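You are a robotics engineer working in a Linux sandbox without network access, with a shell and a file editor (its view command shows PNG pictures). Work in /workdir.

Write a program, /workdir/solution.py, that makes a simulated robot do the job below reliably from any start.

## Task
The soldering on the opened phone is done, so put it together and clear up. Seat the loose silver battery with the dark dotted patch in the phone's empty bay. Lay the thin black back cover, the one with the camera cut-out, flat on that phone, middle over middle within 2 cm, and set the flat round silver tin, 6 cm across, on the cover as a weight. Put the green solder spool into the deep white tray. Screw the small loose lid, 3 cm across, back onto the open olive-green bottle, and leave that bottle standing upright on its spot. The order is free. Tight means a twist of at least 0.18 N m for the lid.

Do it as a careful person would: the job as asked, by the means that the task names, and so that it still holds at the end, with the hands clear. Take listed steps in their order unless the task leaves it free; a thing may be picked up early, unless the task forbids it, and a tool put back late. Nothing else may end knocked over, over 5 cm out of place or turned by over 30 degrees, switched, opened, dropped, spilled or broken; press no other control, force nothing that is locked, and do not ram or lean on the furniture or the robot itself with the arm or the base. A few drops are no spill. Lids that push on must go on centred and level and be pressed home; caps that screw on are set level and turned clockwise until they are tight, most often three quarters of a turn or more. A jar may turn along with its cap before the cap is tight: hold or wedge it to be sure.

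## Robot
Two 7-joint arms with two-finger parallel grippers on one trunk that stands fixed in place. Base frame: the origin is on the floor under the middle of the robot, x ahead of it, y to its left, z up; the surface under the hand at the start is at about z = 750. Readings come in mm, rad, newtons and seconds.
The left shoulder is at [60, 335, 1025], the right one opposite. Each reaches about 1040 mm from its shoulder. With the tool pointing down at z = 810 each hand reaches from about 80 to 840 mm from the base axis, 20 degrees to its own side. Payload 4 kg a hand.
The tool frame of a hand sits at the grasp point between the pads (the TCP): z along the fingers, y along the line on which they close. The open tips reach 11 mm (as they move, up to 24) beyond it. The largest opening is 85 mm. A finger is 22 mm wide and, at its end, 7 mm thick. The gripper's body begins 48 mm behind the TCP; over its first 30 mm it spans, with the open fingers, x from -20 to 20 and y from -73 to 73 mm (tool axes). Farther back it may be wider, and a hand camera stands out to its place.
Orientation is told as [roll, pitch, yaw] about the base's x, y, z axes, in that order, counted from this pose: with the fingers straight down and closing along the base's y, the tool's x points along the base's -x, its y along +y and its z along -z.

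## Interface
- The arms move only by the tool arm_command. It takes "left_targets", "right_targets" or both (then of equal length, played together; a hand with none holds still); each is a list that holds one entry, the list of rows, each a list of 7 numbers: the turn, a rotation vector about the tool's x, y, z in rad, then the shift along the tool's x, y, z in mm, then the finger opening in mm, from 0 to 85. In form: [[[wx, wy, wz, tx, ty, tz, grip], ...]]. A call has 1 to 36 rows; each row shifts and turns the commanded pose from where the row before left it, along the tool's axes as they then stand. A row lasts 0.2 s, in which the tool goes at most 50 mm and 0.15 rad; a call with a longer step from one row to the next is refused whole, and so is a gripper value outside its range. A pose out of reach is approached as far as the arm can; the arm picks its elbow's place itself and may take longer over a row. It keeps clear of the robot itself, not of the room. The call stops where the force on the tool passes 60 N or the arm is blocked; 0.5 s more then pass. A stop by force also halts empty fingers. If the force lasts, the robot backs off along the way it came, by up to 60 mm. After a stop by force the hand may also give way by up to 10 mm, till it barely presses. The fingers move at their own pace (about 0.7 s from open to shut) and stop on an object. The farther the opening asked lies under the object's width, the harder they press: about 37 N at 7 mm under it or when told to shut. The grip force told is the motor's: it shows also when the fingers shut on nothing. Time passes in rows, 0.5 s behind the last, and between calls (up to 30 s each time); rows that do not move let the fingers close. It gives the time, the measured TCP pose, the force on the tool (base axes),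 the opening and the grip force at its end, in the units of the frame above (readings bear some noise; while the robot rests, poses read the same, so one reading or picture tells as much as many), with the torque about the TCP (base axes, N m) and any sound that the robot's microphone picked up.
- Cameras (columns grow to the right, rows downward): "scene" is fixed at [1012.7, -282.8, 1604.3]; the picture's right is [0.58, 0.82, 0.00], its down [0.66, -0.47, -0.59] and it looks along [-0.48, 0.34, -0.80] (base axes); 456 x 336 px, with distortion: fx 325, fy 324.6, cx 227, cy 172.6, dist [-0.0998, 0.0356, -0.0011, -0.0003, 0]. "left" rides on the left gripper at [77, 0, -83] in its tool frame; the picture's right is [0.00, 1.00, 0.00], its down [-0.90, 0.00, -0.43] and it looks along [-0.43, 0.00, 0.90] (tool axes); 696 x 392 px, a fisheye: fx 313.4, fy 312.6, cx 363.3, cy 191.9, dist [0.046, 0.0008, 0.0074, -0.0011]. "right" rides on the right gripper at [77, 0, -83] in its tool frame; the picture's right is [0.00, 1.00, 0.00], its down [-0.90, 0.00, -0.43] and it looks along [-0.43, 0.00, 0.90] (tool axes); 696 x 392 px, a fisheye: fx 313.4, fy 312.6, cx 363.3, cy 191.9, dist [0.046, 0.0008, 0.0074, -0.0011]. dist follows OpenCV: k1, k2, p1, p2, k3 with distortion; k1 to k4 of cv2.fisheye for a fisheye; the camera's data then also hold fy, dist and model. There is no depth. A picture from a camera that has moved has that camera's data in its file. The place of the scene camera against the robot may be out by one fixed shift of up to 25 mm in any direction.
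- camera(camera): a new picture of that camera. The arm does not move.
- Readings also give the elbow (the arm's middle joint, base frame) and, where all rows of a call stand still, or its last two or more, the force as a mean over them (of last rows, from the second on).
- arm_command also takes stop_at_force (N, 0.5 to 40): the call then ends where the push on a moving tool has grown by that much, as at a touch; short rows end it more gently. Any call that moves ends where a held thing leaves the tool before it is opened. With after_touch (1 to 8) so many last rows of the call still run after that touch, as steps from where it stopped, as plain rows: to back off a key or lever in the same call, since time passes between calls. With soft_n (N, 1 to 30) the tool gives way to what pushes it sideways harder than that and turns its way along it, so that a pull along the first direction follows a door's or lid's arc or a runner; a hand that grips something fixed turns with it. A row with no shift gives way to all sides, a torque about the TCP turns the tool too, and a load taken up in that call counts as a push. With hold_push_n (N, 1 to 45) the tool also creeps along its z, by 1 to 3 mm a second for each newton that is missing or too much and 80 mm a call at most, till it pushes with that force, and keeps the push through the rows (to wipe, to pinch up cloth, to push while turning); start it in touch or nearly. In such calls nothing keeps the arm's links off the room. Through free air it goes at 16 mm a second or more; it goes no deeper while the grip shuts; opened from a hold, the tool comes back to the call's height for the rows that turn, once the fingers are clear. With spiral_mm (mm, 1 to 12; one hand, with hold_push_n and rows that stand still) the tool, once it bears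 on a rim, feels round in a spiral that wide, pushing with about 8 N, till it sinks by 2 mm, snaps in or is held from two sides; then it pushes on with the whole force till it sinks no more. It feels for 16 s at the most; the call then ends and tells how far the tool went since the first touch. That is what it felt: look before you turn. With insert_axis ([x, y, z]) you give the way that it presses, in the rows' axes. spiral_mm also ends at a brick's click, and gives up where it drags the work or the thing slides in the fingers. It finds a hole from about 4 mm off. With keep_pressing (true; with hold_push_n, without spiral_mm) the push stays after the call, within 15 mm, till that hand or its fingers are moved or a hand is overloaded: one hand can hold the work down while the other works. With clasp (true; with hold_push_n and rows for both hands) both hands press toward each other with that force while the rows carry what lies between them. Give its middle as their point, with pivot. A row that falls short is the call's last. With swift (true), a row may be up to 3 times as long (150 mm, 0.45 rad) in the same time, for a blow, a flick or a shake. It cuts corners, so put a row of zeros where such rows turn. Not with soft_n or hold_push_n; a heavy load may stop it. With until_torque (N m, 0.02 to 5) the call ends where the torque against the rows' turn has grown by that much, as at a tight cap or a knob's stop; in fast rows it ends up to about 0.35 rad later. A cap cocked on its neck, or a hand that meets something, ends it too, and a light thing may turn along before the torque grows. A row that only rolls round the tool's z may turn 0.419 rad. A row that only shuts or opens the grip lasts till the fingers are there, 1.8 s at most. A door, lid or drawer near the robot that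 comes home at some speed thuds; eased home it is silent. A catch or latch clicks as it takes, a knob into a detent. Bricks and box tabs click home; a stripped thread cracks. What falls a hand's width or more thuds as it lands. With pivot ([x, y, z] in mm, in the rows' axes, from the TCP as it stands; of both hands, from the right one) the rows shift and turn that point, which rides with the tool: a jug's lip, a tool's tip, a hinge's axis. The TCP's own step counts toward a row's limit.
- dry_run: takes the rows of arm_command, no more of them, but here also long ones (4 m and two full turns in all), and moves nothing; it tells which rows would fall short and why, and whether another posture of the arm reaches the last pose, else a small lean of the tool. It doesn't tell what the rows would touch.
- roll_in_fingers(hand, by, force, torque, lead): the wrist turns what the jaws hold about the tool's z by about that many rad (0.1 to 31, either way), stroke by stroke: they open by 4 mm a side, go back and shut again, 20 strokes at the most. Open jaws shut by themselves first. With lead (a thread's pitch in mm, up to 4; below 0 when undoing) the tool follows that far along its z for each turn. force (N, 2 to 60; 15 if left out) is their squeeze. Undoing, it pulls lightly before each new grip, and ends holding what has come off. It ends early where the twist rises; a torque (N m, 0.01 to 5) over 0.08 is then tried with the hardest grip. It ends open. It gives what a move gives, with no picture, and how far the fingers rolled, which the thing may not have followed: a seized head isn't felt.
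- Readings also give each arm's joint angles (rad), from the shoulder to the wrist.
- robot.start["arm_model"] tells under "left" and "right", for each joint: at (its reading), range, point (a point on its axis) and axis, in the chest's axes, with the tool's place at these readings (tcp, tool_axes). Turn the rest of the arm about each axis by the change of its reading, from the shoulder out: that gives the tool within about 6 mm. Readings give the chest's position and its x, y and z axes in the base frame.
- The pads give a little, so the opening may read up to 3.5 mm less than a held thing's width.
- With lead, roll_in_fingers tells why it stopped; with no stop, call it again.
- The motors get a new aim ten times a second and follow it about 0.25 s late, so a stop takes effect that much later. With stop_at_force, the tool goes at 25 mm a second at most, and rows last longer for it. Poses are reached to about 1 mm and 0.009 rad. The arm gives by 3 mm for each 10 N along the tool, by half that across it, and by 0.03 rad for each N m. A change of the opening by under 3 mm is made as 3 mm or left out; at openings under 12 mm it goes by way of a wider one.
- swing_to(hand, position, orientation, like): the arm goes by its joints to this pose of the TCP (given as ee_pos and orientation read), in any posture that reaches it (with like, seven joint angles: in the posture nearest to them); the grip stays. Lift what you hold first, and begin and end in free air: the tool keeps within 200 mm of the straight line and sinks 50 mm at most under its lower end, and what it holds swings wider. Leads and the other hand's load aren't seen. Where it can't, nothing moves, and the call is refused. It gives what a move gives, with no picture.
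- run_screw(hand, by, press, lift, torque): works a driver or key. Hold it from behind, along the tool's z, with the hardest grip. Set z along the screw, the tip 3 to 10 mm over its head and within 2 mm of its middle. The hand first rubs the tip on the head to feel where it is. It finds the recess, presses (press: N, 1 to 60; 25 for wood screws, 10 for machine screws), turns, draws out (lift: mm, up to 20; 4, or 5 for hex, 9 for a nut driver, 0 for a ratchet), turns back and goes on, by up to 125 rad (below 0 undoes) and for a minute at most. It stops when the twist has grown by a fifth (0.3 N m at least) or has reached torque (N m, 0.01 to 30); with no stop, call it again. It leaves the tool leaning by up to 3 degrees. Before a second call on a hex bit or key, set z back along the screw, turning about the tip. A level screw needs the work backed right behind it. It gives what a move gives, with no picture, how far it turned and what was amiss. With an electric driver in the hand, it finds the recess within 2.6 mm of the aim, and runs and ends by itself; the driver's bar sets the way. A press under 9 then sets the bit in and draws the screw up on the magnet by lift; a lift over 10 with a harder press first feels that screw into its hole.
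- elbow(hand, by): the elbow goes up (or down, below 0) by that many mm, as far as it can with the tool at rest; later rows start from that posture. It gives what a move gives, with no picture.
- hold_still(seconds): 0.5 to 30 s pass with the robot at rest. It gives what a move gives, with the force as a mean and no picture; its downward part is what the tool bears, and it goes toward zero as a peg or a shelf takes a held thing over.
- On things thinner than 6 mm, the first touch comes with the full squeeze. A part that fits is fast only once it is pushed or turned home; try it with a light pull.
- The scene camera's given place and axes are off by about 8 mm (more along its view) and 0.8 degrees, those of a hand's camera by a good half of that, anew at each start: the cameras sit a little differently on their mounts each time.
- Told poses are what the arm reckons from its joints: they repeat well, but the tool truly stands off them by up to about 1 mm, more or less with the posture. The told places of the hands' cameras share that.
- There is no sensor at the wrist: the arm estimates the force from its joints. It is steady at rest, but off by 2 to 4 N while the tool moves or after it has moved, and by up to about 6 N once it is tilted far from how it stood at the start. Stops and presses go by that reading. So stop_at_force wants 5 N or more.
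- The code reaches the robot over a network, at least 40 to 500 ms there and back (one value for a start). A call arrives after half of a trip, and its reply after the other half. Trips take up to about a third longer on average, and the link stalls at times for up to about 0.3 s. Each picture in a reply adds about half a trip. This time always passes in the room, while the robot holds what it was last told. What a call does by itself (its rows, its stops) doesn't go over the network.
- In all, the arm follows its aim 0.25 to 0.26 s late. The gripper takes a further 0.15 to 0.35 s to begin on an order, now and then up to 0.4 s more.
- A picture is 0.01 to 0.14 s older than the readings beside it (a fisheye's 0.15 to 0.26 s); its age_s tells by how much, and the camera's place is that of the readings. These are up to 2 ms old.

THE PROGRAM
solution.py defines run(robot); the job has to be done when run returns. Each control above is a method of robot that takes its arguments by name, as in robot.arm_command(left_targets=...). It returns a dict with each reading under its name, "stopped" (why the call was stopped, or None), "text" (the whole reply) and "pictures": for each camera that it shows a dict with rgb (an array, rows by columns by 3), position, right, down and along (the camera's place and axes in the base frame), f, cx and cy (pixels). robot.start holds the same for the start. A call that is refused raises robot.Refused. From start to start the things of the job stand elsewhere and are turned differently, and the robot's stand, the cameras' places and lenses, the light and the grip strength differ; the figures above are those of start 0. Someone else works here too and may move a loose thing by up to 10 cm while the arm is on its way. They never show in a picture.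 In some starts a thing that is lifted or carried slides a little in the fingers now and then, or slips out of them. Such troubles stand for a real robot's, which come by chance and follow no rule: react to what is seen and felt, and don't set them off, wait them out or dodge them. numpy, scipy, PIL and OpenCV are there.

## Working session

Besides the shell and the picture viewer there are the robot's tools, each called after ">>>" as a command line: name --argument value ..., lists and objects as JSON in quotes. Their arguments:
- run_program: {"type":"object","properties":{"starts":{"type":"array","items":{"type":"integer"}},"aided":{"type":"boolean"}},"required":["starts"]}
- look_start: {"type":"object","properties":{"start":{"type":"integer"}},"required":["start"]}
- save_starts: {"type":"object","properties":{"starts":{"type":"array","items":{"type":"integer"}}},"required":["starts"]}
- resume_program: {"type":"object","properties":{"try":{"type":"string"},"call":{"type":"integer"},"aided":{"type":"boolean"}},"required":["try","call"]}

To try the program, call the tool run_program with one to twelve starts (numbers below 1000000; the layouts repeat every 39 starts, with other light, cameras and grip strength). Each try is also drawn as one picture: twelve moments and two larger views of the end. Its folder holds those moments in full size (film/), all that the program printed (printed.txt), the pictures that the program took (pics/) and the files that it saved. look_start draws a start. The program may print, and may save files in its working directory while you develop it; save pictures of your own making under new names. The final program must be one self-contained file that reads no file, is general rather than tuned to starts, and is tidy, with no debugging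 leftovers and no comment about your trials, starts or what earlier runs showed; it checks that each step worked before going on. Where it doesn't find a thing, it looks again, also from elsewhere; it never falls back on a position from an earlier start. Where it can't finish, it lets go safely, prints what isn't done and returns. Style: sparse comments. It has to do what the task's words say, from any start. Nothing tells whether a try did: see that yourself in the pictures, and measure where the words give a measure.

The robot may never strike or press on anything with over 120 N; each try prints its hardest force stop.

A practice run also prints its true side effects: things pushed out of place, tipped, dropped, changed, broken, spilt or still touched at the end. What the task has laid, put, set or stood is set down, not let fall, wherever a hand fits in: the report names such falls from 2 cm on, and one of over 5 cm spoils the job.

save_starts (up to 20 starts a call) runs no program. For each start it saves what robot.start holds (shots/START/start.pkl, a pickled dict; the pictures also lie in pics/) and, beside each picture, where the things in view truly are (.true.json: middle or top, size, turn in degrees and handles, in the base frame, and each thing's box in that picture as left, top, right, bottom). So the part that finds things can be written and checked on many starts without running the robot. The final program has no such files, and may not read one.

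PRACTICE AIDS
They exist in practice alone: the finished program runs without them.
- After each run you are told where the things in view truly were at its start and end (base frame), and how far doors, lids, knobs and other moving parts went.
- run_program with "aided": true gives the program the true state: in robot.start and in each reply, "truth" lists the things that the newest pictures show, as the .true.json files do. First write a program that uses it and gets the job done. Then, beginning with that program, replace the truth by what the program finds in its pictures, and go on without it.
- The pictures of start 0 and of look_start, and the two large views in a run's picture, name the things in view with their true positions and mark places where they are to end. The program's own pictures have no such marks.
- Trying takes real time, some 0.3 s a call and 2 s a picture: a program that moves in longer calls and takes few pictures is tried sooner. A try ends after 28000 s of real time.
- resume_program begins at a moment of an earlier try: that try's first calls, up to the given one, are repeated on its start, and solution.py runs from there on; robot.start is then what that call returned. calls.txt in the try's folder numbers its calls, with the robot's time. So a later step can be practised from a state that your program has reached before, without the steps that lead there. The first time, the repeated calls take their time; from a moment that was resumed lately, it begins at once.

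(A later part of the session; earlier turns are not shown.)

```bash
cd /workdir && cat src/e_job.py
```

```text
# Finger openings; the tips' best and greatest height over the ground; least tilt; the load's lift and step a row.
Grasp = collections.namedtuple("Grasp", "width wide shut spare limit tilt lift pace", defaults=[30])
Hold = collections.namedtuple("Hold", "shape yaw tilt depth ahead")
Miss = collections.namedtuple("Miss", "thing heading doubt")
GRASPS = {"battery": Grasp(65, 72, 56, -0.4, 6, 0, 46), "cover": Grasp(74, 84, 70, 0.2, 6, 0, 44),
          "lid": Grasp(31.5, 48, 0, 2, 10, 0, 48), "tin": Grasp(60, 78, 45, 1.5, 7, 20, 52),
          "spool": Grasp(50, 68, 35, 3, 13, 20, 64), "bottle": Grasp(51.5, 85, 42, 27, 27, 50, 38, 14)}
# The point looked at, heading, tilt and distance.
SURVEY = [((510, 220), -140, 15, 290), ((450, -10), -45, 3, 280), ((760, -120), -35, 32, 330),
          ((850, 80), -15, 42, 330), ((790, 280), 0, 30, 330), ((560, 560), 15, 20, 310), ((540, 140), 65, 22, 290)]
HIGH = TABLE + 145
BAY = 18.7
# Half the turn of a stroke on the lid; within it the left hand stays clear of the right one's camera.
SWEEP = rad(46)


def viewpoint(xy, heading, tilt, distance):
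    axes = frame(heading, tilt)
    return at(xy, TABLE) - axes @ (np.array([-0.33, 0, 0.944]) * distance + CAMERA)


def overreach(point, heading, tilt):
    """How awkward a pose is for the left arm; over 100 it is at or past the arm's limits."""
    stretch = np.linalg.norm(point - frame(heading, tilt)[:, 2] * WRIST - SHOULDER["left"])
    spin = np.degrees(abs(wrap(heading - bearing(point))))
    return 5 * max(stretch - 700, 310 - stretch, 0) + 10 * max(spin - 152, 0)


def hand_balls(point, heading, tilt, gap):
    """Centres and radii of balls that wrap the hand."""
    balls = [(0, 0, -90, 52), (0, 0, -135, 50), (81, 0, -93, 20)]
    for side in (-1, 1):
        balls += [(0, side * (gap / 2 + 3), 6, 12), (0, side * (gap / 2 + 8), -22, 17), (0, side * 50, -58, 24)]
    balls = np.array(balls)
    return point + balls[:, :3] @ frame(heading, tilt).T, balls[:, 3]


def workable(xy):
    """Whether both hands reach a bottle there well."""
    reach = np.linalg.norm(xy[..., :2] - SHOULDER["left"][:2], axis=-1)
    return (reach > 470) & (reach < 680) & (xy[..., 1] > 140) & (xy[..., 1] < 300)


def blank(views, shape, find):
    for view in views:
        view.hide(raised(find.xy + ring(shape.radius + 4)[:, :2], find.z))


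def aligned(thing, xy, yaw, shift, turn):
    return apart(thing.xy, xy) < shift and abs(wrap(thing.yaw - yaw)) < turn


class Job:
    def __init__(self, robot):
        self.robot = robot
        readings = dict(robot.start)
        self.left, self.right = Arm(robot, "left", readings), Arm(robot, "right", readings)
        self.mount, self.white = np.zeros(6), np.ones(3)
        self.shots, self.overview, self.before_lid, self.sightings = [], [], [], []
        self.known, self.homes, self.misses = {}, {}, collections.defaultdict(list)
        self.hold = self.rim = self.last_upright = None
        self.bottle, self.turned, self.lid_misfits = BOTTLE, 0.0, False

    # Looking

    def snap(self, keep=False):
        shot = self.robot.camera(camera="left")["pictures"]["left"], self.left.gap
        if keep:
            self.shots.append(shot)
        return View(*shot, self.mount, self.white)

    def recalibrate(self):
        self.mount = calibrate([View(*shot) for shot in self.shots])
        return [View(*shot, self.mount, self.white) for shot in self.shots]

    def survey(self, offset=0.0):
        views = []
        for xy, heading, tilt, distance in SURVEY:
            heading, tilt = rad(heading + offset), rad(tilt)
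            self.fly(viewpoint(xy, heading, tilt, distance), heading, tilt, 85)
            views.append(self.snap(keep=not self.overview))
        return views

    def prepare(self):
        self.right.go(self.right.pos + [0, 60, 20], grip=30)
        self.park_right()
        xy, heading, tilt, distance = SURVEY[0]
        self.left.swing(viewpoint(xy, rad(heading), rad(tilt), distance) + 60 * UP, rad(heading), rad(tilt))
        self.white = table_white(self.survey())
        self.overview = self.recalibrate()
        for shape in (BOTTLE, TRAY, SPOOL, PHONE, BATTERY, COVER, TIN, LID):
            self.note(shape, locate(shape, self.overview))
        if "lid" in self.known and self.lookalike(self.known["lid"]):
            del self.known["lid"]

    def note(self, shape, find, strictness=1.0):
        """Keep and give a find that is good enough."""
        if find.score < strictness * shape.enough:
            return None
        self.known[shape.name] = find
        if shape is BOTTLE:
            self.last_upright = find
        return find

    def confirm(self, shape, view, expected, half=14):
        """The thing's pose if the view shows it close to the expected one."""
        find = locate(shape, [view.levelled(expected)], expected.xy, (half, half), expected.z)
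        return self.note(shape, find._replace(lean=expected.lean), 0.85)

    def glance(self):
        """Check with the scene camera whether the bottle has been shifted into the hand's way."""
        if "bottle" in self.known and "bottle" not in self.homes:
            replies = self.robot.start, self.robot.camera(camera="scene")
            views = [SceneView(reply["pictures"]["scene"], 0) for reply in replies]
            self.sightings += shifted_bottle(*views, self.known["bottle"].xy)

    def look_round(self, xy):
        views = []
        for side in (-1, 1):
            heading, point = bearing(xy) - 0.5 * side, xy + 65 * side * unit(bearing(xy) + np.pi / 2)
            tilt = min(rad(np.arange(5, 65, 5)),
                       key=lambda t: overreach(viewpoint(point, heading, t, 280), heading, t) + 20 * abs(t - 0.35))
            self.fly(viewpoint(point, heading, tilt, 280), heading, tilt, 85)
            views.append(self.snap())
        return views

    def where(self, shape):
        """The thing's last known pose; if there is none, it is looked for anew."""
        return self.known.get(shape.name) or self.search(shape)

    def lookalike(self, lid):
        """Whether a find for the lid is the cover's camera ring, or something that was there before the lid got lost."""
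        cover, home = self.known.get("cover"), self.homes.get("lid")
        if cover and apart(lid.xy, spread(LENSES, cover.xy, cover.yaw)[0]) < 14:
            return True
        earlier = locate(LID._replace(looks=lambda look: [1.0]), self.overview, lid.xy, (4, 4), lid.z)
        return home and apart(lid.xy, home.xy) > 30 and earlier.score > 0.6 * lid.score

    def best_find(self, shape, views, area):
        if shape.name in ("phone", "tray", "bottle"):
            return locate(shape, views, *area)
        for _ in range(4):
            finds = [locate(shape, views, *area, z=TABLE + shape.height + rise) for rise in (1, 9, 17)]
            find = max((settle(shape, views, find) for find in finds), key=lambda find: find.score)
            if shape is not LID or not self.lookalike(find):
                return find
            blank(views, shape, find)
        return find._replace(score=0.0)

    def search(self, shape, near=None):
        """Look for a thing that may lie anywhere, also on others: first round `near`, then all over.

        Places that have twice been cause for doubt count only in the last look."""
        forms = (BOTTLE, CAPPED) if shape is self.bottle and "lid" in self.homes else (shape,)
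        doubts = [miss.thing for miss in self.misses[shape.name] if miss.doubt]
        decoys = [a for a, b in itertools.combinations(doubts, 2) if apart(a.xy, b.xy) < 20]
        self.known.pop(shape.name, None)
        for offset in (20, -20) if near is None else (0, 20, -20):
            views, area = (self.survey(offset), ()) if offset else (self.look_round(near), (near, (170, 170)))
            for decoy in decoys if offset >= 0 else []:
                blank(views, shape, decoy)
            find, form = max(((self.best_find(form, views, area), form) for form in forms), key=lambda pair: pair[0].score)
            if not self.note(form, find, 0.92 if offset else 1.0):
                if shape is self.bottle and self.note(FALLEN, locate(FALLEN, views, *area), 0.92):
                    raise Trouble("the bottle has fallen over")
                continue
            if form is not shape:
                self.bottle = form
                raise Trouble(f"the bottle turns out to be {'open' if form is BOTTLE else 'capped'}")
            return find
        raise Missing(f"the {shape.name} was not found")

    def visit(self, shape, pose_for, gap, keep=False):
        """Bring the open hand over the thing, following it if it has been moved."""
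        thing = self.where(shape)
        for _ in range(4):
            (point, heading, tilt), seen = pose_for(thing), None
            with contextlib.suppress(Trouble, self.robot.Refused):
                self.fly(point - 70 * frame(heading, tilt)[:, 2], heading, tilt, gap)
                seen = self.confirm(shape, self.snap(keep), thing)
            turn = wrap(seen.yaw - thing.yaw) if seen and shape.period else 0.0
            if seen and abs(turn) < 0.2:
                return seen, wrap(heading + turn), tilt
            if not seen:
                self.misses[shape.name].append(Miss(thing, heading, True))
            thing = seen or self.search(shape, thing.xy)
        raise Trouble(f"the {shape.name} could not be made out from close by")

    # Choosing poses and ways

    def posts(self, but):
        """Upright cylinders (x, y, radius, top) that the hand has to keep off."""
        posts = [(0, 0, 0, 0)]
        if "bottle" in self.known and but.name != "bottle":
            for xy in (self.known["bottle"].xy, *self.sightings):
                posts += [(*xy, 26, TABLE + 66), (*xy, 16, TABLE + 88)]
        if "tray" in self.known:
            tray = self.known["tray"]
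            posts += [(*xy, 3, tray.z) for xy in spread(TRAY.edges[::3], tray.xy, tray.yaw)]
        return np.array(posts)

    def strain(self, shape, point, heading, tilt, bottom=np.inf):
        """The cost of a pose: reach, and nearness of the hand and of a load with its underside at `bottom`."""
        posts = self.posts(shape)
        centres, radii = hand_balls(point, heading, tilt, GRASPS[shape.name].wide)
        level = np.maximum(np.linalg.norm(centres[:, None, :2] - posts[:, :2], axis=2) - posts[:, 2], 0)
        room = (np.hypot(level, np.maximum(centres[:, 2:] - posts[:, 3], 0)) - radii[:, None]).min()
        for x, y, radius, _ in posts[posts[:, 3] > bottom - min(shape.height, 25)]:
            room = min(room, apart(point, (x, y)) - radius - shape.radius - 8)
        return overreach(point, heading, tilt) + 8 * max(14 - room, 0)

    def clutter(self, shape, xy, headings):
        """For each heading, how unlike the free ground the places of the fingers look."""
        wide = GRASPS[shape.name].wide
        around = band(wide / 2 + 2, wide / 2 + 24)
        points = raised(around + xy, TABLE + 4)
        odd = np.ones(len(points))
        for view in best_views(self.overview, at(xy, TABLE), wide)[:2]:
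            colours, seen = view.sample(points[None])
            change = np.sqrt(colours[0]) - np.median(np.sqrt(colours[0]), axis=0)
            odd = np.minimum(odd, np.where(seen[0], 0.5 * abs(change.mean(axis=1)) + 2 * np.ptp(change, axis=1), 1))
        weights = np.sin(np.arctan2(around[:, 1], around[:, 0]) - np.array(headings)[:, None]) ** 10
        return 300 * (weights @ odd) / weights.sum(axis=1)

    def misses_at(self, shape, xy):
        """The headings with which the thing was missed about there."""
        return [miss.heading for miss in self.misses[shape.name] if apart(miss.thing.xy, xy) < 20]

    def free_heading(self, shape, point, tilt, picking=False):
        """Cost and heading of the best way to face a round thing."""
        headings = bearing(point) + rad(np.arange(-130, 131, 10))
        costs = np.array([self.strain(shape, point, h, tilt) + 12 * abs(h - bearing(point)) for h in headings])
        if picking:
            costs += self.clutter(shape, point[:2], headings)
            for heading in self.misses_at(shape, point):
                costs += 80 * np.cos(headings - heading) ** 8
        return costs.min(), headings[costs.argmin()]

    def grasp_pose(self, shape, thing, goal):
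        """The pose for taking the thing that also allows setting it down at `goal`."""
        grasp, options = GRASPS[shape.name], []
        for tilt in rad(np.arange(grasp.tilt, 71, 4)):
            rise = grasp.spare + tip_depth(grasp.width, tilt) - shape.height
            here, there = at(thing.xy, thing.z + rise), at(goal.xy, goal.z + rise)
            if shape.period:
                for heading, signed in itertools.product((thing.yaw, thing.yaw + np.pi), (tilt, -tilt)):
                    end = heading + goal.yaw - thing.yaw
                    cost = self.strain(shape, here, heading, signed) + self.strain(shape, there, end, signed)
                    turn = abs(wrap(heading - bearing(here)) - wrap(end - bearing(there)))
                    options.append((cost + 3 * turn + 300 * tilt, here, heading, signed))
            else:
                cost, heading = self.free_heading(shape, here, tilt, picking=True)
                options.append((cost + self.free_heading(shape, there, tilt)[0] + 100 * tilt, here, heading, tilt))
        return min(options, key=lambda option: option[0])[1:]

    def heading_for(self, goal):
        """The heading with which to set the load down at `goal`."""
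        if self.hold.shape.period:
            return goal.yaw - self.hold.yaw
        return self.free_heading(self.hold.shape, at(goal.xy, goal.z + self.hold.depth), self.hold.tilt)[1]

    def route(self, goal, heading, bottom):
        """Points to carry the load through: straight, round the bottle or over it; the bottle keeps to bare table."""
        arm, shape = self.left, self.hold.shape
        routes = [[goal], [at(arm.pos, goal[2] + 60), goal + 60 * UP, goal]]
        if "bottle" in self.known:
            for radius, angle in itertools.product((110, 150), rad(np.arange(0, 360, 15))):
                via = self.known["bottle"].xy + radius * unit(angle)
                if via[0] < max(arm.pos[0], goal[0]):
                    routes.append([at(via, goal[2]), goal])
        untidy = untidiness(self.overview, 45) if shape is self.bottle else lambda places: 0 * places[:, 0]

        def cost(points):
            poses = list(arm.poses(points, 20, heading))
            worst = max(self.strain(shape, point, *angles[:2], bottom + point[2] - goal[2]) for point, angles in poses)
            length = np.linalg.norm(np.diff([arm.pos, *points], axis=0), axis=1).sum()
            return worst + length * (0.3 + 3 * untidy(np.array([point for point, _ in poses])).mean())

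        return min(routes, key=cost)

    # Moving

    def park_right(self):
        self.right.swing([730, -190, 1240], rad(12), rad(62))
< truncated lines 287-536 >
...return keep and self.confirm(PHONE, self.recalibrate()[-1], phone) or phone

    def lay(self, shape, goal):
        self.pick(shape, goal)
        heading = self.heading_for(goal)
        self.carry_round(goal.xy - self.hold.ahead * unit(heading), heading)
        self.look_past()
        return self.set_down(goal)

    def seat_battery(self):
        phone, top = self.inspect_phone(), np.inf
        bay = Find(phone.xy + BAY * unit(phone.yaw), phone.yaw, phone.z)
        if not aligned(self.where(BATTERY), bay.xy, bay.yaw, 25, 0.3):
            self.rim = np.clip(self.lay(BATTERY, bay._replace(z=phone.z + 4)), phone.z - 1, phone.z + 2)
        elif self.rim is None:
            self.rim = self.probe(phone.xy - 72 * unit(phone.yaw), phone.z, self.left.heading)
            phone = self.inspect_phone()
        for _ in range(5):
            view = self.snap()
            phone = self.confirm(PHONE, view, phone) or self.search(PHONE, phone.xy)
            bay = Find(phone.xy + BAY * unit(phone.yaw), phone.yaw, phone.z)
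            battery = self.confirm(BATTERY, view, bay, 30) or self.search(BATTERY, bay.xy)
            if not aligned(battery, bay.xy, bay.yaw, 25, 0.3):
                raise Trouble("the battery is not at the bay")
            if top < self.rim + 1 and aligned(battery, bay.xy, bay.yaw, 2, 0.04):
                return
            top = self.nudge(battery, bay, rub=4)
        raise Trouble("the battery does not sink into the bay")

    def lay_cover(self):
        phone, cover = self.known["phone"], self.where(COVER)
        goal = Find(phone.xy, phone.yaw, phone.z + COVER.height)
        if not aligned(cover, goal.xy, goal.yaw, 30, 0.5):
            self.lay(COVER, goal)
            cover = self.check_place(COVER, 30)
        for _ in range(3):
            if aligned(cover, goal.xy, goal.yaw, 8, 0.12) or not aligned(cover, goal.xy, goal.yaw, 30, 0.5):
                break
            self.nudge(cover, goal)
            cover = self.check_place(COVER, 30)
        if not aligned(cover, goal.xy, goal.yaw, 14, 0.2):
            raise Trouble("the cover is not squarely on the phone")

    def weigh_cover(self):
        self.lay_cover()
        phone, cover = self.known["phone"], self.known["cover"]
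        goal = Find(cover.xy, 0.0, cover.z + TIN.height)
        self.pick(TIN, goal)
        heading = self.heading_for(goal)
        self.carry(goal.xy - 45 * unit(heading), heading)
        cover = self.confirm(COVER, self.look_past(), cover, 30)
        if not cover or not aligned(cover, phone.xy, phone.yaw, 17, 0.25):
            self.known.pop("cover")
            raise Trouble("the cover has shifted")
        self.carry(goal.xy, heading)
        self.set_down(goal)
        if apart(self.check_place(TIN).xy, goal.xy) > 14:
            raise Trouble("the tin is not on the cover")

    def work_spot(self):
        """The plainest patch of the table that both hands reach well."""
        untidy = untidiness(self.look_round(np.array([630, 220])), 45)
        places = grid((630, 220), (170, 140), 2, TABLE).reshape(-1, 3)
        places = places[workable(places)]
        return places[np.argmin(untidy(places) + 0.0001 * np.linalg.norm(places[:, :2] - (640, 210), axis=1)), :2]

    def move_bottle(self, xy):
        goal = Find(xy, 0.0, self.bottle.top)
        self.pick(self.bottle, goal)
        self.carry(xy, self.heading_for(goal))
        self.set_down(goal)
        if apart(self.check_place(self.bottle).xy, xy) > 12:
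            raise Trouble("the bottle does not stand where it was set")

    def stand_bottle_up(self):
        """Grip a fallen bottle across its body, lift it while the hand makes a quarter turn, and set it down."""
        if FALLEN.name not in self.known:
            return
        arm, xy = self.left, self.known.pop(FALLEN.name).xy
        self.homes.setdefault("bottle", self.last_upright or Find(xy, 0.0, BOTTLE.top))
        goal = Find(self.work_spot(), 0.0, self.bottle.top)
        fallen = locate(FALLEN, self.look_round(xy), xy, (110, 110))
        if fallen.score < 0.8 * FALLEN.enough:
            raise Trouble("the fallen bottle could not be made out")
        point, there = at(fallen.xy, fallen.z + 4), at(goal.xy, TABLE + 35)
        poses = [(fallen.yaw + np.pi * (tilt > 0), tilt, tilt - np.copysign(np.pi / 2, tilt))
                 for tilt in rad(np.arange(-55, 56, 10))]
        heading, tilt, upright = min(poses, key=lambda pose: self.strain(self.bottle, point, *pose[:2])
                                     + self.free_heading(self.bottle, there, pose[2])[0])
        self.fly(point - 70 * frame(heading, tilt)[:, 2], heading, tilt, 85)
        arm.send(arm.rows([point], 5, heading, tilt), stop_at_force=10)
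        arm.set_grip(GRASPS["bottle"].shut)
        self.hold = Hold(self.bottle, 0.0, upright, there[2] - goal.z, 0.0)
        self.check_hold()
        self.carry(goal.xy, self.heading_for(goal))
        self.set_down(goal)
        self.check_place(self.bottle)

    def beside_bottle(self, distance=105):
        """A place and heading from which the left hand faces the bottle across the right hand's way."""
        xy = self.known["bottle"].xy
        heading = bearing(xy, "right") - np.pi / 2
        return xy - distance * unit(heading), heading

    def over_bottle(self):
        """The bottle's top as seen from straight above."""
        def pose_for(top):
            xy, heading = self.beside_bottle(55)
            return at(xy, top.z - 20), heading, 0.0

        return self.visit(self.bottle, pose_for, 50)[0]

    def fetch_bottle(self):
        if not (workable(self.where(self.bottle).xy) and workable(self.over_bottle().xy)):
            self.move_bottle(self.work_spot())

    def steady_bottle(self):
        """Take hold of the bottle with the right hand, while the left one watches; gives the bottle's top."""
        left, right, top = self.left, self.right, self.known["bottle"]
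        angles = bearing(top.xy, "right"), rad(72)
        axis = frame(*angles)[:, 2]
        point = at(top.xy, TABLE + 52) - 9 * axis
        right.swing(point - 100 * axis + 130 * UP, *angles)
        right.go(point - 70 * axis, angles=angles, grip=85)
        left.go(at(left.aim, HIGH), at(self.beside_bottle(55)[0], HIGH), step=30, pause=True)
        self.close_in(right, point, angles)
        right.set_grip(30)
        top = self.confirm(self.bottle, self.snap(), top)
        if not top or not right.spans(GRASPS["bottle"].width):
            raise Trouble("the right hand did not get hold of the bottle")
        left.go(at(top.xy, left.aim[2]), angles=(angles[0] + SWEEP,))
        return top

    def release_bottle(self):
        left, right = self.left, self.right
        if right.pos[2] > HIGH + 100:
            return
        if not self.holding():
            left.set_grip(max(left.gap + 4, 50))
        try:
            left.go(at(left.pos, HIGH + 10), step=15)
            left.go(at(self.beside_bottle()[0], HIGH + 10))
        finally:
            right.set_grip(85)
            back = right.aim - 75 * right.axes[:, 2]
            right.go(back, back + 130 * UP, step=25)
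            self.park_right()

    def trace_lid(self):
        """Find a lid that has rolled off by what has changed on the table since it was taken."""
        home = self.homes["lid"]
        for xy in sorted(changed_places(self.before_lid, self.survey())[:4], key=lambda xy: apart(xy, home.xy) < 20):
            views, area = self.look_round(xy), (xy, (18, 18))
            if self.note(LID, self.best_find(LID, views, area)):
                return
            lid = self.note(ON_EDGE, locate(ON_EDGE, views, *area), 0.6)
            if lid and apart(lid.xy, self.where(self.bottle).xy) > 30:
                self.lay_lid_flat(lid, home.xy)
                return

    def lay_lid_flat(self, lid, xy):
        """Take a lid that stands on its edge by its faces, and let it tip over at `xy`."""
        arm, level = self.left, TABLE + 38
        heading = min((lid.yaw, lid.yaw + np.pi), key=lambda h: self.strain(LID, at(lid.xy, level), h, 0.0))
        self.fly(at(lid.xy, level + 70), heading, 0.0, 40)
        lid = self.confirm(ON_EDGE, self.snap(), lid)
        if not lid:
            raise Trouble("the lid could not be made out from close by")
        arm.go(at(lid.xy, level + 35), at(lid.xy, level), angles=(heading,), step=5, stop_at_force=8)
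        arm.set_grip(0)
        if not arm.spans(LID.height):
            raise Trouble("the fingers did not get round the lid")
        aslant = bearing(xy), 0.0, rad(32)
        arm.go(at(arm.pos, HIGH), step=20)
        arm.go(at(xy, HIGH), at(xy, level + 25), angles=aslant, step=25)
        arm.touch(xy, level - 2, aslant)
        arm.set_grip(30)
        arm.go(arm.pos - 60 * arm.axes[:, 2], angles=aslant, step=5)
        self.search(LID, xy)

    def turn_lid_over(self):
        """Pass the lid from hand to hand, which turns it over, and set it down where it first lay."""
        left, right, home, grasp = self.left, self.right, self.homes["lid"], GRASPS["lid"]
        self.pick(LID, home)
        across, reach = np.array([0, 1, 0]), tip_depth(grasp.width) - LID.height / 2
        giving, taking = (rad(-90), rad(90) + self.hold.tilt, rad(15)), rad([90, 90, 75])
        left.go(at(left.pos, HIGH), step=20)
        for _ in range(2):
            left.go([600, 200, 1150], angles=giving, step=20, pause=True)
        middle = left.pos - (LID.height / 2 + self.hold.depth) * across
        right.set_grip(grasp.wide)
        try:
            right.swing(middle - 100 * across, *taking, like=[0.2, 0.8, -0.1, 1.4, -1.7, 1.3, 0.85])
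            self.check_hold()
            right.go(middle - reach * across, angles=taking, step=5, pause=True, stop_at_force=8)
            right.set_grip(grasp.shut)
            if not right.spans(grasp.width):
                right.set_grip(grasp.wide)
                raise Trouble("the right hand did not get hold of the lid")
            left.set_grip(grasp.wide)
            self.hold, self.known["lid"], self.lid_misfits = None, home, False
        finally:
            left.go(left.aim + 150 * across, angles=giving, step=20)
            right.swing(at(home.xy, HIGH + 40), bearing(home.xy, "right"), 0.0)
            if right.spans(grasp.width):
                right.go(at(home.xy, home.z + 45), step=20)
                right.touch(home.xy, home.z + reach - LID.height / 2)
                right.set_grip(grasp.wide)
                right.go(at(home.xy, HIGH + 40), step=25)
            self.park_right()
            left.go(at(left.pos, HIGH + 60), angles=(0.0, 0.0), step=20)

    def start_lid(self):
        """With the right hand on the bottle, set the lid down onto the start of the thread."""
        arm, bottle, home = self.left, self.known["bottle"], self.homes.get("lid")
        self.before_lid = self.before_lid or self.survey()
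        # A lid that has slipped may lie aslant: lay it on level ground first.
        if home and apart(self.where(LID).xy, home.xy) > 12:
            self.lay(LID, home)
            self.check_place(LID)
        self.pick(LID, bottle)
        self.carry_round(*self.beside_bottle())
        mouth = self.steady_bottle()
        rim = mouth.z + LID.height + self.hold.depth
        for shift in ((0, 0), (3, 0), (-3, 0), (0, 3), (0, -3)):
            arm.go(at(mouth.xy + shift, rim + 12), step=20)
            self.check_hold()
            sunk = max(arm.touch(mouth.xy + shift, rim - 3) - 2.5, rim - 3.3)
            for feel in ({}, {"spiral_mm": 5}):
                if not feel or arm.pos[2] > sunk:
                    arm.send([STILL] * 5, hold_push_n=10, **feel)
            self.check_hold()
            if arm.pos[2] < rim - 12:
                raise Trouble("the lid has slid in the fingers")
            if arm.pos[2] < sunk or arm.send(arm.rows([arm.pos + 14 * UP], 2.0), stop_at_force=10) and self.holding():
                self.hold, self.bottle, self.turned = None, CAPPED, 0.0
                self.known["bottle"] = mouth._replace(z=mouth.z + 3.5)
                return
        self.lid_misfits = True
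        raise Trouble("the lid does not find the thread")

    def close_bottle(self):
        arm = self.left
        self.stand_bottle_up()
        if "lid" in self.homes and "lid" not in self.known:
            self.trace_lid()
        if self.lid_misfits:
            self.turn_lid_over()
        self.fetch_bottle()
        if self.bottle is BOTTLE:
            self.start_lid()
        else:
            xy, heading = self.beside_bottle()
            self.fly(at(xy, HIGH), heading, 0.0, 46)
            self.steady_bottle()
        top = self.known["bottle"]
        for _ in range(9):
            if arm.gap > 40:
                arm.go(at(top.xy, top.z + 15), angles=(bearing(top.xy, "right") + SWEEP, 0.0), grip=46, step=10)
            stopped = arm.call("roll_in_fingers", hand="left", by=2 * SWEEP, force=20, torque=0.3, lead=3) or ""
            self.turned += arm.readings["fingers rolled"]
            stuck = "torque asked for" in stopped and arm.readings["fingers rolled"] < 0.2
            if arm.gap < 25 or (stuck and self.turned < 2.5):
                break
            if stuck:
                self.release_bottle()
                return
        raise Trouble("the lid does not come tight")

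    def return_bottle(self):
        self.stand_bottle_up()
        home = self.homes.get("bottle")
        if home and apart(self.where(self.bottle).xy, home.xy) > 12:
            self.move_bottle(home.xy)

    def attempt(self, step):
        patience = 12
        while patience > 0:
            try:
                step()
                return True
            except (Trouble, self.robot.Refused) as trouble:
                print(f"{step.__name__}: {trouble}")
                patience -= 5 if isinstance(trouble, Missing) else 1
                with contextlib.suppress(Trouble, self.robot.Refused):
                    self.let_go()
        return False

    def chain(self, *steps):
        """Do steps that build on each other; gives what is left undone."""
        for index, (step, _) in enumerate(steps):
            if not self.attempt(step):
                return [aim for _, aim in steps[index:]]
        return []


def run(robot):
    job = Job(robot)
    if not job.attempt(job.prepare):
        print("Nothing is done: the table could not be surveyed.")
        return
    undone = job.chain((job.stow_spool, "spool into the tray"))
    undone += job.chain((job.seat_battery, "battery into its bay"), (job.lay_cover, "cover onto the phone"),
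                        (job.weigh_cover, "tin onto the cover"))
    undone += job.chain((job.close_bottle, "lid tight on the bottle"))
    undone += job.chain((job.return_bottle, "bottle back on its spot"))
    with contextlib.suppress(Trouble, robot.Refused):
        job.left.go(at(job.left.pos, HIGH + 30))
    print("Not done: " + "; ".join(undone) if undone else "All done.")
```

```bash
cd /workdir && sed -n 280,540p src/e_job.py
```

```text
        return min(routes, key=cost)

    # Moving

    def park_right(self):
        self.right.swing([730, -190, 1240], rad(12), rad(62))

    def fly(self, point, heading, tilt, gap):
        """Take the empty left hand to a pose, above everything on the table."""
        arm = self.left
        if apart(arm.pos, point) > 30 or abs(wrap(heading - arm.heading)) + abs(tilt - arm.tilt) > 0.3:
            if arm.pos[2] < HIGH - 10:
                arm.go(at(arm.pos, HIGH))
            above = at(point, max(point[2], HIGH))
            if not arm.twisted:
                with contextlib.suppress(Trouble):
                    arm.go(above, angles=(heading, tilt), grip=gap)
            if arm.twisted or np.linalg.norm(arm.pos - above) > 10:
                with contextlib.suppress(Trouble):
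                    arm.go(at(arm.pos, max(arm.pos[2], HIGH + 40)))
                arm.swing(above + 40 * UP, heading, tilt)
        arm.go(point, angles=(heading, tilt), grip=gap, pause=True)

    def holding(self):
        return self.hold is not None and self.left.spans(GRASPS[self.hold.shape.name].width)

    def check_hold(self):
        if not self.holding():
            raise Trouble(f"the {self.hold.shape.name} is not in the fingers")

    def close_in(self, arm, point, angles):
        """Bring open fingers round the bottle in short, watched steps: it tips easily."""
        top = self.known["bottle"]
        for back in (46, 23, 0):
            seen = self.confirm(self.bottle, self.snap(), top)
            if not seen or apart(seen.xy, top.xy) > 7:
                raise Trouble("the bottle has been moved")
            arm.go(point - back * frame(*angles)[:, 2], angles=angles, step=5, stop_at_force=8)

    def grip(self, shape, thing, tilt, top, ahead=0.0):
        """Shut the fingers on a thing whose top is at `top` between them and whose middle lies `ahead` of them."""
        self.left.set_grip(GRASPS[shape.name].shut)
        self.hold = Hold(shape, thing.yaw - self.left.heading, tilt, self.left.pos[2] - top, ahead)
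        if self.holding():
            self.homes.setdefault(shape.name, thing)
            self.misses[shape.name].clear()
        return self.holding()

    def feel_over(self, shape, thing, heading):
        """A flat thing's pose with its height felt: pictures give that only roughly."""
        top = self.probe(thing.xy, thing.z + 2, heading)
        self.draw_back(GRASPS[shape.name].wide)
        return thing._replace(z=top - 11 * np.linalg.norm(thing.lean))

    def pick(self, shape, goal):
        """Take a thing that is to go to `goal`; for a low one the fingers first feel for the ground.

        A flat thing is tried in turn at its middle and at its higher end, and with the hand rolled either way."""
        arm, grasp, slack = self.left, GRASPS[shape.name], 2.5
        self.glance()
        thing, heading, tilt = self.visit(shape, lambda seen: self.grasp_pose(shape, seen, goal), grasp.wide)
        missed = len(self.misses_at(shape, thing.xy)) if shape.period else 0
        if missed or (shape.period and shape.name in self.homes):
            thing, slack = self.feel_over(shape, thing, heading), 0.5
        slant, slope = thing.lean @ unit(heading), thing.lean @ unit(heading - np.pi / 2)
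        angles = heading, tilt + slope, slant * (abs(slant) > 0.1) + np.copysign(0.07, slant) * (0, 1, -1)[missed % 3]
        out = np.copysign(shape.edges[:, 0].max() - 22, slope) * ((missed + (abs(slope) > 0.05)) % 2)
        top, rise = thing.z + out * slope, grasp.spare + tip_depth(grasp.width, tilt)
        xy = thing.xy + out * unit(heading) + (rise - shape.height) * tipped(thing.lean)[:2, 2]
        ground, depth = top - shape.height, tip_depth(arm.gap, tilt)
        if shape is self.bottle:
            self.close_in(arm, at(xy, ground + rise), angles)
            self.grip(shape, thing, tilt, top)
            return self.check_hold()
        arm.go(at(xy, top + depth + 30), angles=angles, step=20)
        felt = arm.touch(xy, ground + depth, angles) - depth
        blocked = felt > ground + grasp.limit
        if not blocked:
            # The second grip goes lower, so that a finger slides off any rim that it rests on.
            for level in sorted({max(felt, ground - slack), np.clip(felt, ground - slack - 3.5, ground)}, reverse=True):
                arm.go(at(xy, level + rise), angles=angles)
                if self.grip(shape, thing, tilt, max(top, level + shape.height - slack), -out):
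                    return
                arm.set_grip(grasp.wide)
        self.hold = None
        self.draw_back(85)
        self.misses[shape.name].append(Miss(thing, heading, not shape.period))
        if shape.period and (blocked or missed > 1):
            self.make_room(shape, thing, heading)
        self.search(shape, thing.xy)
        raise Trouble(f"the fingers did not get round the {shape.name}")

    def carry(self, xy, heading):
        arm, grasp = self.left, GRASPS[self.hold.shape.name]
        level = TABLE + grasp.lift + self.hold.shape.height + self.hold.depth
        arm.go(at(arm.pos, level), step=15)
        self.check_hold()
        self.glance()
        way = self.route(at(xy, level), heading, TABLE + grasp.lift)
        arm.go(*way, angles=(heading, self.hold.tilt), step=grasp.pace, pause=True)
        self.check_hold()

    def carry_round(self, xy, heading):
        """Carry a small load round the open case under the cover, out of which it could hardly be got back."""
        cover = self.homes.get("cover") or self.known.get("cover")
        near, far = sorted((self.left.pos[:2], xy), key=lambda point: point[0])
        if cover and near[0] < cover.xy[0] - 60 and near[1] < cover.xy[1] + 70 < far[1]:
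            self.carry((near[0], cover.xy[1] + 130), heading)
        self.carry(xy, heading)

    def look_past(self):
        """A view without the load; where that sits in the fingers is noted."""
        arm, (shape, yaw, _, depth, ahead), view = self.left, self.hold, self.snap()
        load = Find(arm.pos[:2] + ahead * unit(arm.heading), arm.heading + yaw, arm.pos[2] - depth)
        if shape.period:
            seen = locate(shape, [view], load.xy, (14, 14), load.z)
            if seen.score > 0.6 and abs(wrap(seen.yaw - load.yaw)) < 0.1:
                load, ahead = seen, (seen.xy - arm.pos[:2]) @ unit(arm.heading)
                self.hold = self.hold._replace(yaw=seen.yaw - arm.heading, ahead=ahead)
        outline = spread(shape.edges[:, :2] + 3 * unit(shape.edges[:, 2]).T, load.xy, load.yaw)
        view.hide(np.vstack([raised(outline, load.z - drop) for drop in (0, shape.height)]))
        return view

    def set_down(self, goal):
        """Lower the load till it rests, open and draw back; gives the height of the tips at the touch."""
        arm, (shape, _, tilt, depth, ahead) = self.left, self.hold
        grasp, heading = GRASPS[shape.name], self.heading_for(goal) if shape.period else arm.heading
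        xy = goal.xy - ahead * unit(heading)
        arm.go(at(xy, min(arm.pos[2], goal.z + depth + 30)), angles=(heading, tilt), step=20)
        level = arm.touch(xy, goal.z + depth, (heading, tilt))
        self.check_hold()
        sure = abs(level - depth - goal.z) < 5
        self.known[shape.name], self.hold = goal._replace(z=level - depth, score=float(sure)), None
        arm.set_grip(min(grasp.width + 8, grasp.wide))
        self.draw_back(grasp.wide)
        return level - tip_depth(grasp.width, tilt)

    def draw_back(self, gap):
        arm = self.left
        arm.go(arm.pos + 14 * UP, arm.pos - 70 * arm.axes[:, 2], step=20)
        arm.go(arm.pos, grip=gap, pause=True)

    def check_place(self, shape, half=14):
        """Where the thing is that the hand has just left; a doubtful height is measured anew."""
        left = self.known[shape.name]
        return left.score and self.confirm(shape, self.snap(), left, half) or self.search(shape, left.xy)

    def probe(self, xy, z, heading):
        """The height of the surface at `xy`, felt with the fingers nearly shut."""
        arm, depth = self.left, tip_depth(20)
        above = at(xy, z + depth + 30)
        arm.go(at(arm.pos, max(arm.pos[2], above[2])), above, angles=(heading, 0.0), grip=20, step=20)
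        return arm.touch(xy, z + depth) - depth

    def make_room(self, shape, thing, heading):
        """Get a flat thing away from the side on which the ground is higher; one that clings is hooked."""
        sides, distance = unit(heading + rad([90, -90])).T, GRASPS[shape.name].width / 2 + 19
        lower = min(sides, key=lambda side: self.probe(thing.xy + distance * side, thing.z, heading))
        top = self.nudge(thing, thing._replace(xy=thing.xy + 21 * lower))
        seen = self.confirm(shape, self.snap(), thing, 30)
        if seen and apart(seen.xy, thing.xy) < 6:
            self.hook(shape, seen._replace(z=top), lower)

    def hook(self, shape, thing, side):
        """Work a flat thing toward one side: a finger behind each end in turn draws it aslant."""
        arm, ground, reach = self.left, thing.z - shape.height, shape.edges[:, 0].max() - 37
        low = ground + tip_depth(85) + 4.4
        ways = itertools.product(thing.yaw + rad([90, -90]), unit(thing.yaw + rad([0, 180])).T)
        heading, way = min(ways, key=lambda w: self.strain(shape, at(thing.xy + 25 * w[1], low), w[0], 0.0, ground))
        self.fly(at(thing.xy, low + 50), heading, 0.0, 85)
        for start, ahead in ((-reach * way - 15 * side, way), ((reach + 30) * way - 8 * side, -way)):
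            xy, angles = thing.xy + start, (heading, 0.0, 0.09 * ahead @ unit(heading + np.pi / 2))
            arm.go(at(arm.pos, low + 30), at(xy, low + 30), angles=angles, step=20)
            level = arm.touch(xy, low, angles) + 1
            if abs(level - low) > 3:
                break
            arm.go(at(xy, level), angles=angles)
            if arm.send(arm.rows([at(xy + 32 * ahead + 16 * side, level)], 3, *angles), stop_at_force=12):
                break
            self.misses[shape.name].clear()
        self.draw_back(85)

    def nudge(self, thing, goal, rub=0):
        """Press on a flat thing and draw it to `goal`, rubbing it round by `rub` there; gives the height of its top."""
        arm, depth = self.left, tip_depth(20)
        heading = min((thing.yaw, thing.yaw + np.pi), key=lambda h: abs(wrap(h - arm.heading)))
        if apart(arm.pos, thing.xy) > 30 or arm.pos[2] > HIGH:
            self.fly(at(thing.xy, thing.z + 70), heading, 0.0, 20)
        level = self.probe(thing.xy, thing.z, heading) + depth - 4
        arm.go(at(thing.xy, level), at(goal.xy, level), angles=(heading + wrap(goal.yaw - thing.yaw),), step=2,
               stop_at_force=40)
        if rub:
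            star = [goal.xy + rub * out * unit(goal.yaw + angle) for angle in rad([0, 90, 180, 270]) for out in (1, 0)]
            arm.go(*[at(xy, level) for xy in star], step=2.1)
        top = self.probe(goal.xy, goal.z - 2, arm.heading)
        self.draw_back(85)
        return top

    def let_go(self):
        """After trouble: put the load back, free both hands and find what was lost."""
        arm, hold = self.left, self.hold
        with contextlib.suppress(Trouble):
            self.release_bottle()
        if self.holding():
            try:
                home = self.homes[hold.shape.name]
                self.carry(home.xy, self.heading_for(home))
                self.set_down(home)
                return
            except Trouble:
                if self.holding():
                    arm.touch(arm.pos, TABLE + hold.shape.height + hold.depth)
        self.hold = None
        arm.set_grip(min(85, max(arm.gap + 10, GRASPS[hold.shape.name].wide if hold else 0)))
        if arm.pos[2] < HIGH:
            self.draw_back(85)
        if hold:
            self.search(hold.shape, arm.pos[:2])

    # The steps

    def in_tray(self, spool):
        tray = self.where(TRAY)
        return (abs(spread((spool.xy - tray.xy)[None], (0, 0), -tray.yaw)) < (80, 36)).all() and spool.z < tray.z + 6

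    def stow_spool(self):
        tray = self.where(TRAY)
        if self.in_tray(self.where(SPOOL)):
            return
        goal = Find(tray.xy, 0.0, TABLE + 3 + SPOOL.height)
        self.pick(SPOOL, goal)
        for _ in range(3):
            heading = self.heading_for(goal)
            self.carry(goal.xy - 70 * unit(heading), heading)
            view = self.look_past()
            tray = self.confirm(TRAY, view, tray, 120)
            if not tray:
                self.known.pop("tray")
                raise Trouble("the tray is not where it was")
            goal, moved = goal._replace(xy=tray.xy), apart(goal.xy, tray.xy)
            if moved < 15:
                break
        self.carry(goal.xy, heading)
        self.set_down(goal)
        self.check_place(TRAY, 30)
        if not self.in_tray(self.check_place(SPOOL, 25)):
            raise Trouble("the spool does not stand in the tray")

    def inspect_phone(self):
        def pose_for(phone):
            heading = min((phone.yaw, phone.yaw + np.pi), key=lambda h: abs(wrap(h - bearing(phone.xy))))
            return at(phone.xy, phone.z), heading, 0.0

        keep = len(self.shots) <= len(SURVEY)
        phone = self.visit(PHONE, pose_for, 85, keep)[0]
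        return keep and self.confirm(PHONE, self.recalibrate()[-1], phone) or phone

    def lay(self, shape, goal):
        self.pick(shape, goal)
        heading = self.heading_for(goal)
```

```bash
cd /workdir && cat src/a_head.py src/d_arm.py
```

```text
import collections
import contextlib
import copy
import itertools

import cv2
import numpy as np
from scipy.ndimage import binary_opening, gaussian_filter1d, map_coordinates
from scipy.optimize import least_squares, minimize
from scipy.spatial.transform import Rotation

TABLE = 750.0
SHOULDER = {"left": np.array([60.0, 335.0, 1025.0]), "right": np.array([60.0, -335.0, 1025.0])}
WRIST = 309.5
CAMERA = np.array([77.0, 0.0, -83.0])
LEVEL = np.diag([-1.0, 1.0, -1.0])
UP = np.array([0.0, 0.0, 1.0])
STILL = [0.0] * 6
rad = np.radians


class Trouble(Exception):
    """A step did not go as planned."""


class Missing(Trouble):
    """A thing was not found anywhere."""


def wrap(angle):
    return (angle + np.pi) % (2 * np.pi) - np.pi


def unit(angle):
    return np.array([np.cos(angle), np.sin(angle)])


def at(xy, z):
    return np.array([xy[0], xy[1], z], float)


def apart(a, b):
    return float(np.hypot(a[0] - b[0], a[1] - b[1]))


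def bearing(point, hand="left"):
    return float(np.arctan2(point[1] - SHOULDER[hand][1], point[0] - SHOULDER[hand][0]))


def tipped(lean):
    """The turn by a rotation vector that lies level."""
    return Rotation.from_rotvec(at(lean, 0)).as_matrix()


def frame(heading, tilt, roll=0.0):
    """Tool axes whose camera side faces `heading` and whose fingers point that way by `tilt`."""
    x = at(unit(heading) * np.cos(tilt), np.sin(tilt))
    z = at(unit(heading) * np.sin(tilt), -np.cos(tilt))
    return tipped(unit(heading) * roll) @ np.column_stack([x, np.cross(z, x), z])


def tip_depth(gap, tilt=0.0):
    """How far the lowest corner of a finger lies under the TCP."""
    reach = np.interp(gap, [0, 15, 32, 50, 65, 75, 85], [24.1, 24.3, 23.5, 20.8, 17.7, 14.5, 11.0])
    return float(reach * np.cos(tilt) + 11 * np.sin(abs(tilt)))



class Arm:
    """One arm, moved by TCP position and the angles heading, tilt and roll."""

    def __init__(self, robot, hand, readings):
        self.robot, self.hand, self.readings = robot, hand, readings
        self.grip = min(85.0, self.gap)
        self.aim, self.axes = self.measured()

    def read(self, name):
        return self.readings[f"{self.hand}_{name}"]

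    def measured(self):
        return self.pos, Rotation.from_euler("xyz", self.read("orientation")).as_matrix() @ LEVEL

    @property
    def pos(self):
        return np.array(self.read("ee_pos"), float)

    @property
    def gap(self):
        return float(self.read("finger_gap"))

    @property
    def tilt(self):
        return float(np.arctan2(self.axes[2, 0], -self.axes[2, 2]))

    @property
    def heading(self):
        """Counted on the branch that the last joint is on, so that no turn crosses its stop."""
        spin = self.read("joint angles")[6] * (1 if self.hand == "right" else -1)
        rough = bearing(self.pos, self.hand) + spin
        return rough + wrap(np.arctan2(self.axes[0, 1], -self.axes[1, 1]) - rough)

    @property
    def twisted(self):
        """Whether the elbow has swung far out or the wrist has flipped."""
        joints = self.read("joint angles")
        return abs(joints[2]) > 1.6 or abs(joints[4]) > 1.8

    def spans(self, width):
        """Whether the fingers stand as on a thing of that width."""
        return -2.5 < self.gap - width < 3.5

    def call(self, control, **arguments):
        """Rows count from the commanded pose, which gives way to the measured one after a stop or a miss."""
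        self.readings.update(getattr(self.robot, control)(**arguments))
        pos, axes = self.measured()
        if self.readings["stopped"] or np.linalg.norm(pos - self.aim) > 4 or np.abs(axes - self.axes).max() > 0.025:
            self.aim, self.axes = pos, axes
        return self.readings["stopped"]

    def send(self, rows, **options):
        for first in range(0, len(rows), 36):
            part = [[float(v) for v in row] + [float(self.grip)] for row in rows[first:first + 36]]
            for row in part:
                self.aim = self.aim + self.axes @ row[3:6]
                self.axes = self.axes @ Rotation.from_rotvec(row[:3]).as_matrix()
            stopped = self.call("arm_command", **{f"{self.hand}_targets": [part]}, **options)
            if stopped:
                return stopped
        return None

    def poses(self, points, step, heading=None, tilt=None, roll=0.0):
        """Positions and angles through `points`, the turn spread evenly over the whole way."""
        way = np.array([self.aim, *points], float)
        start, ahead = np.array([self.heading, self.tilt, -np.arcsin(self.axes[2, 1])]), bearing(way[-1], self.hand)
        heading = start[0] if heading is None else ahead + wrap(heading - ahead)
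        turn = [heading, start[1] if tilt is None else tilt, roll] - start
        legs = np.linalg.norm(np.diff(way, axis=0), axis=1) + 1e-6
        marks = np.r_[0, np.cumsum(legs)] / legs.sum()
        for leg, begin, end in zip(legs, marks, marks[1:]):
            count = int(np.ceil(max(leg / step, np.linalg.norm(turn) * (end - begin) / 0.125)))
            for share in np.linspace(begin, end, count + 1)[1:]:
                yield np.array([np.interp(share, marks, column) for column in way.T]), start + turn * share

    def rows(self, points, step, *goal):
        rows, here, axes = [], self.aim, self.axes
        for there, angles in self.poses(points, step, *goal):
            turned = frame(*angles)
            rows.append([*Rotation.from_matrix(axes.T @ turned).as_rotvec(), *(axes.T @ (there - here))])
            here, axes = there, turned
        return rows

    def go(self, *points, angles=(), grip=None, step=45.0, pause=False, **options):
        if grip is not None:
            self.grip = grip
        stopped = self.send(self.rows(points, step, *angles) + [STILL] * (2 if pause else 0), **options)
        if stopped or np.linalg.norm(self.pos - points[-1]) > 25:
            raise Trouble(f"the {self.hand} arm did not get there ({stopped or 'out of reach'})")

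    def swing(self, point, heading, tilt, roll=0.0, like=None):
        """Go there by the joints, ending with the elbow straight above the arm."""
        side, ahead = 1 if self.hand == "right" else -1, bearing(point, self.hand)
        spin = wrap(heading - ahead)
        like = like or [side * ahead, 0.5, 0.0, 1.7, 0.0, 1.04 - tilt * np.cos(spin), side * spin]
        turn = Rotation.from_matrix(frame(heading, tilt, roll) @ LEVEL).as_euler("xyz")
        stopped = self.call("swing_to", hand=self.hand, position=[float(v) for v in point],
                            orientation=[float(v) for v in turn], like=[float(v) for v in like])
        if stopped:
            raise Trouble(f"the {self.hand} arm did not get there ({stopped})")

    def set_grip(self, grip):
        self.grip = grip
        self.send([STILL])

    def touch(self, xy, level, angles=()):
        """Sink gently to a touch that is expected with the TCP at `level`; gives the height of the touch."""
        first = None
        for _ in range(3):
            rows = self.rows([at(xy, min(level + 5, self.pos[2]))], 4.0, *angles)
            rows += [[0, 0, 0, *(self.axes.T @ UP * -1.5)]] * 13
            if not self.send(rows, stop_at_force=6):
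                level = self.pos[2] - 6
                continue
            if self.pos[2] < level + 3 or (first and abs(self.pos[2] - first) < 2):
                return self.pos[2]
            first = self.pos[2]
            self.go(self.pos + 4 * UP, angles=angles)
        raise Trouble("no firm touch was felt")
```

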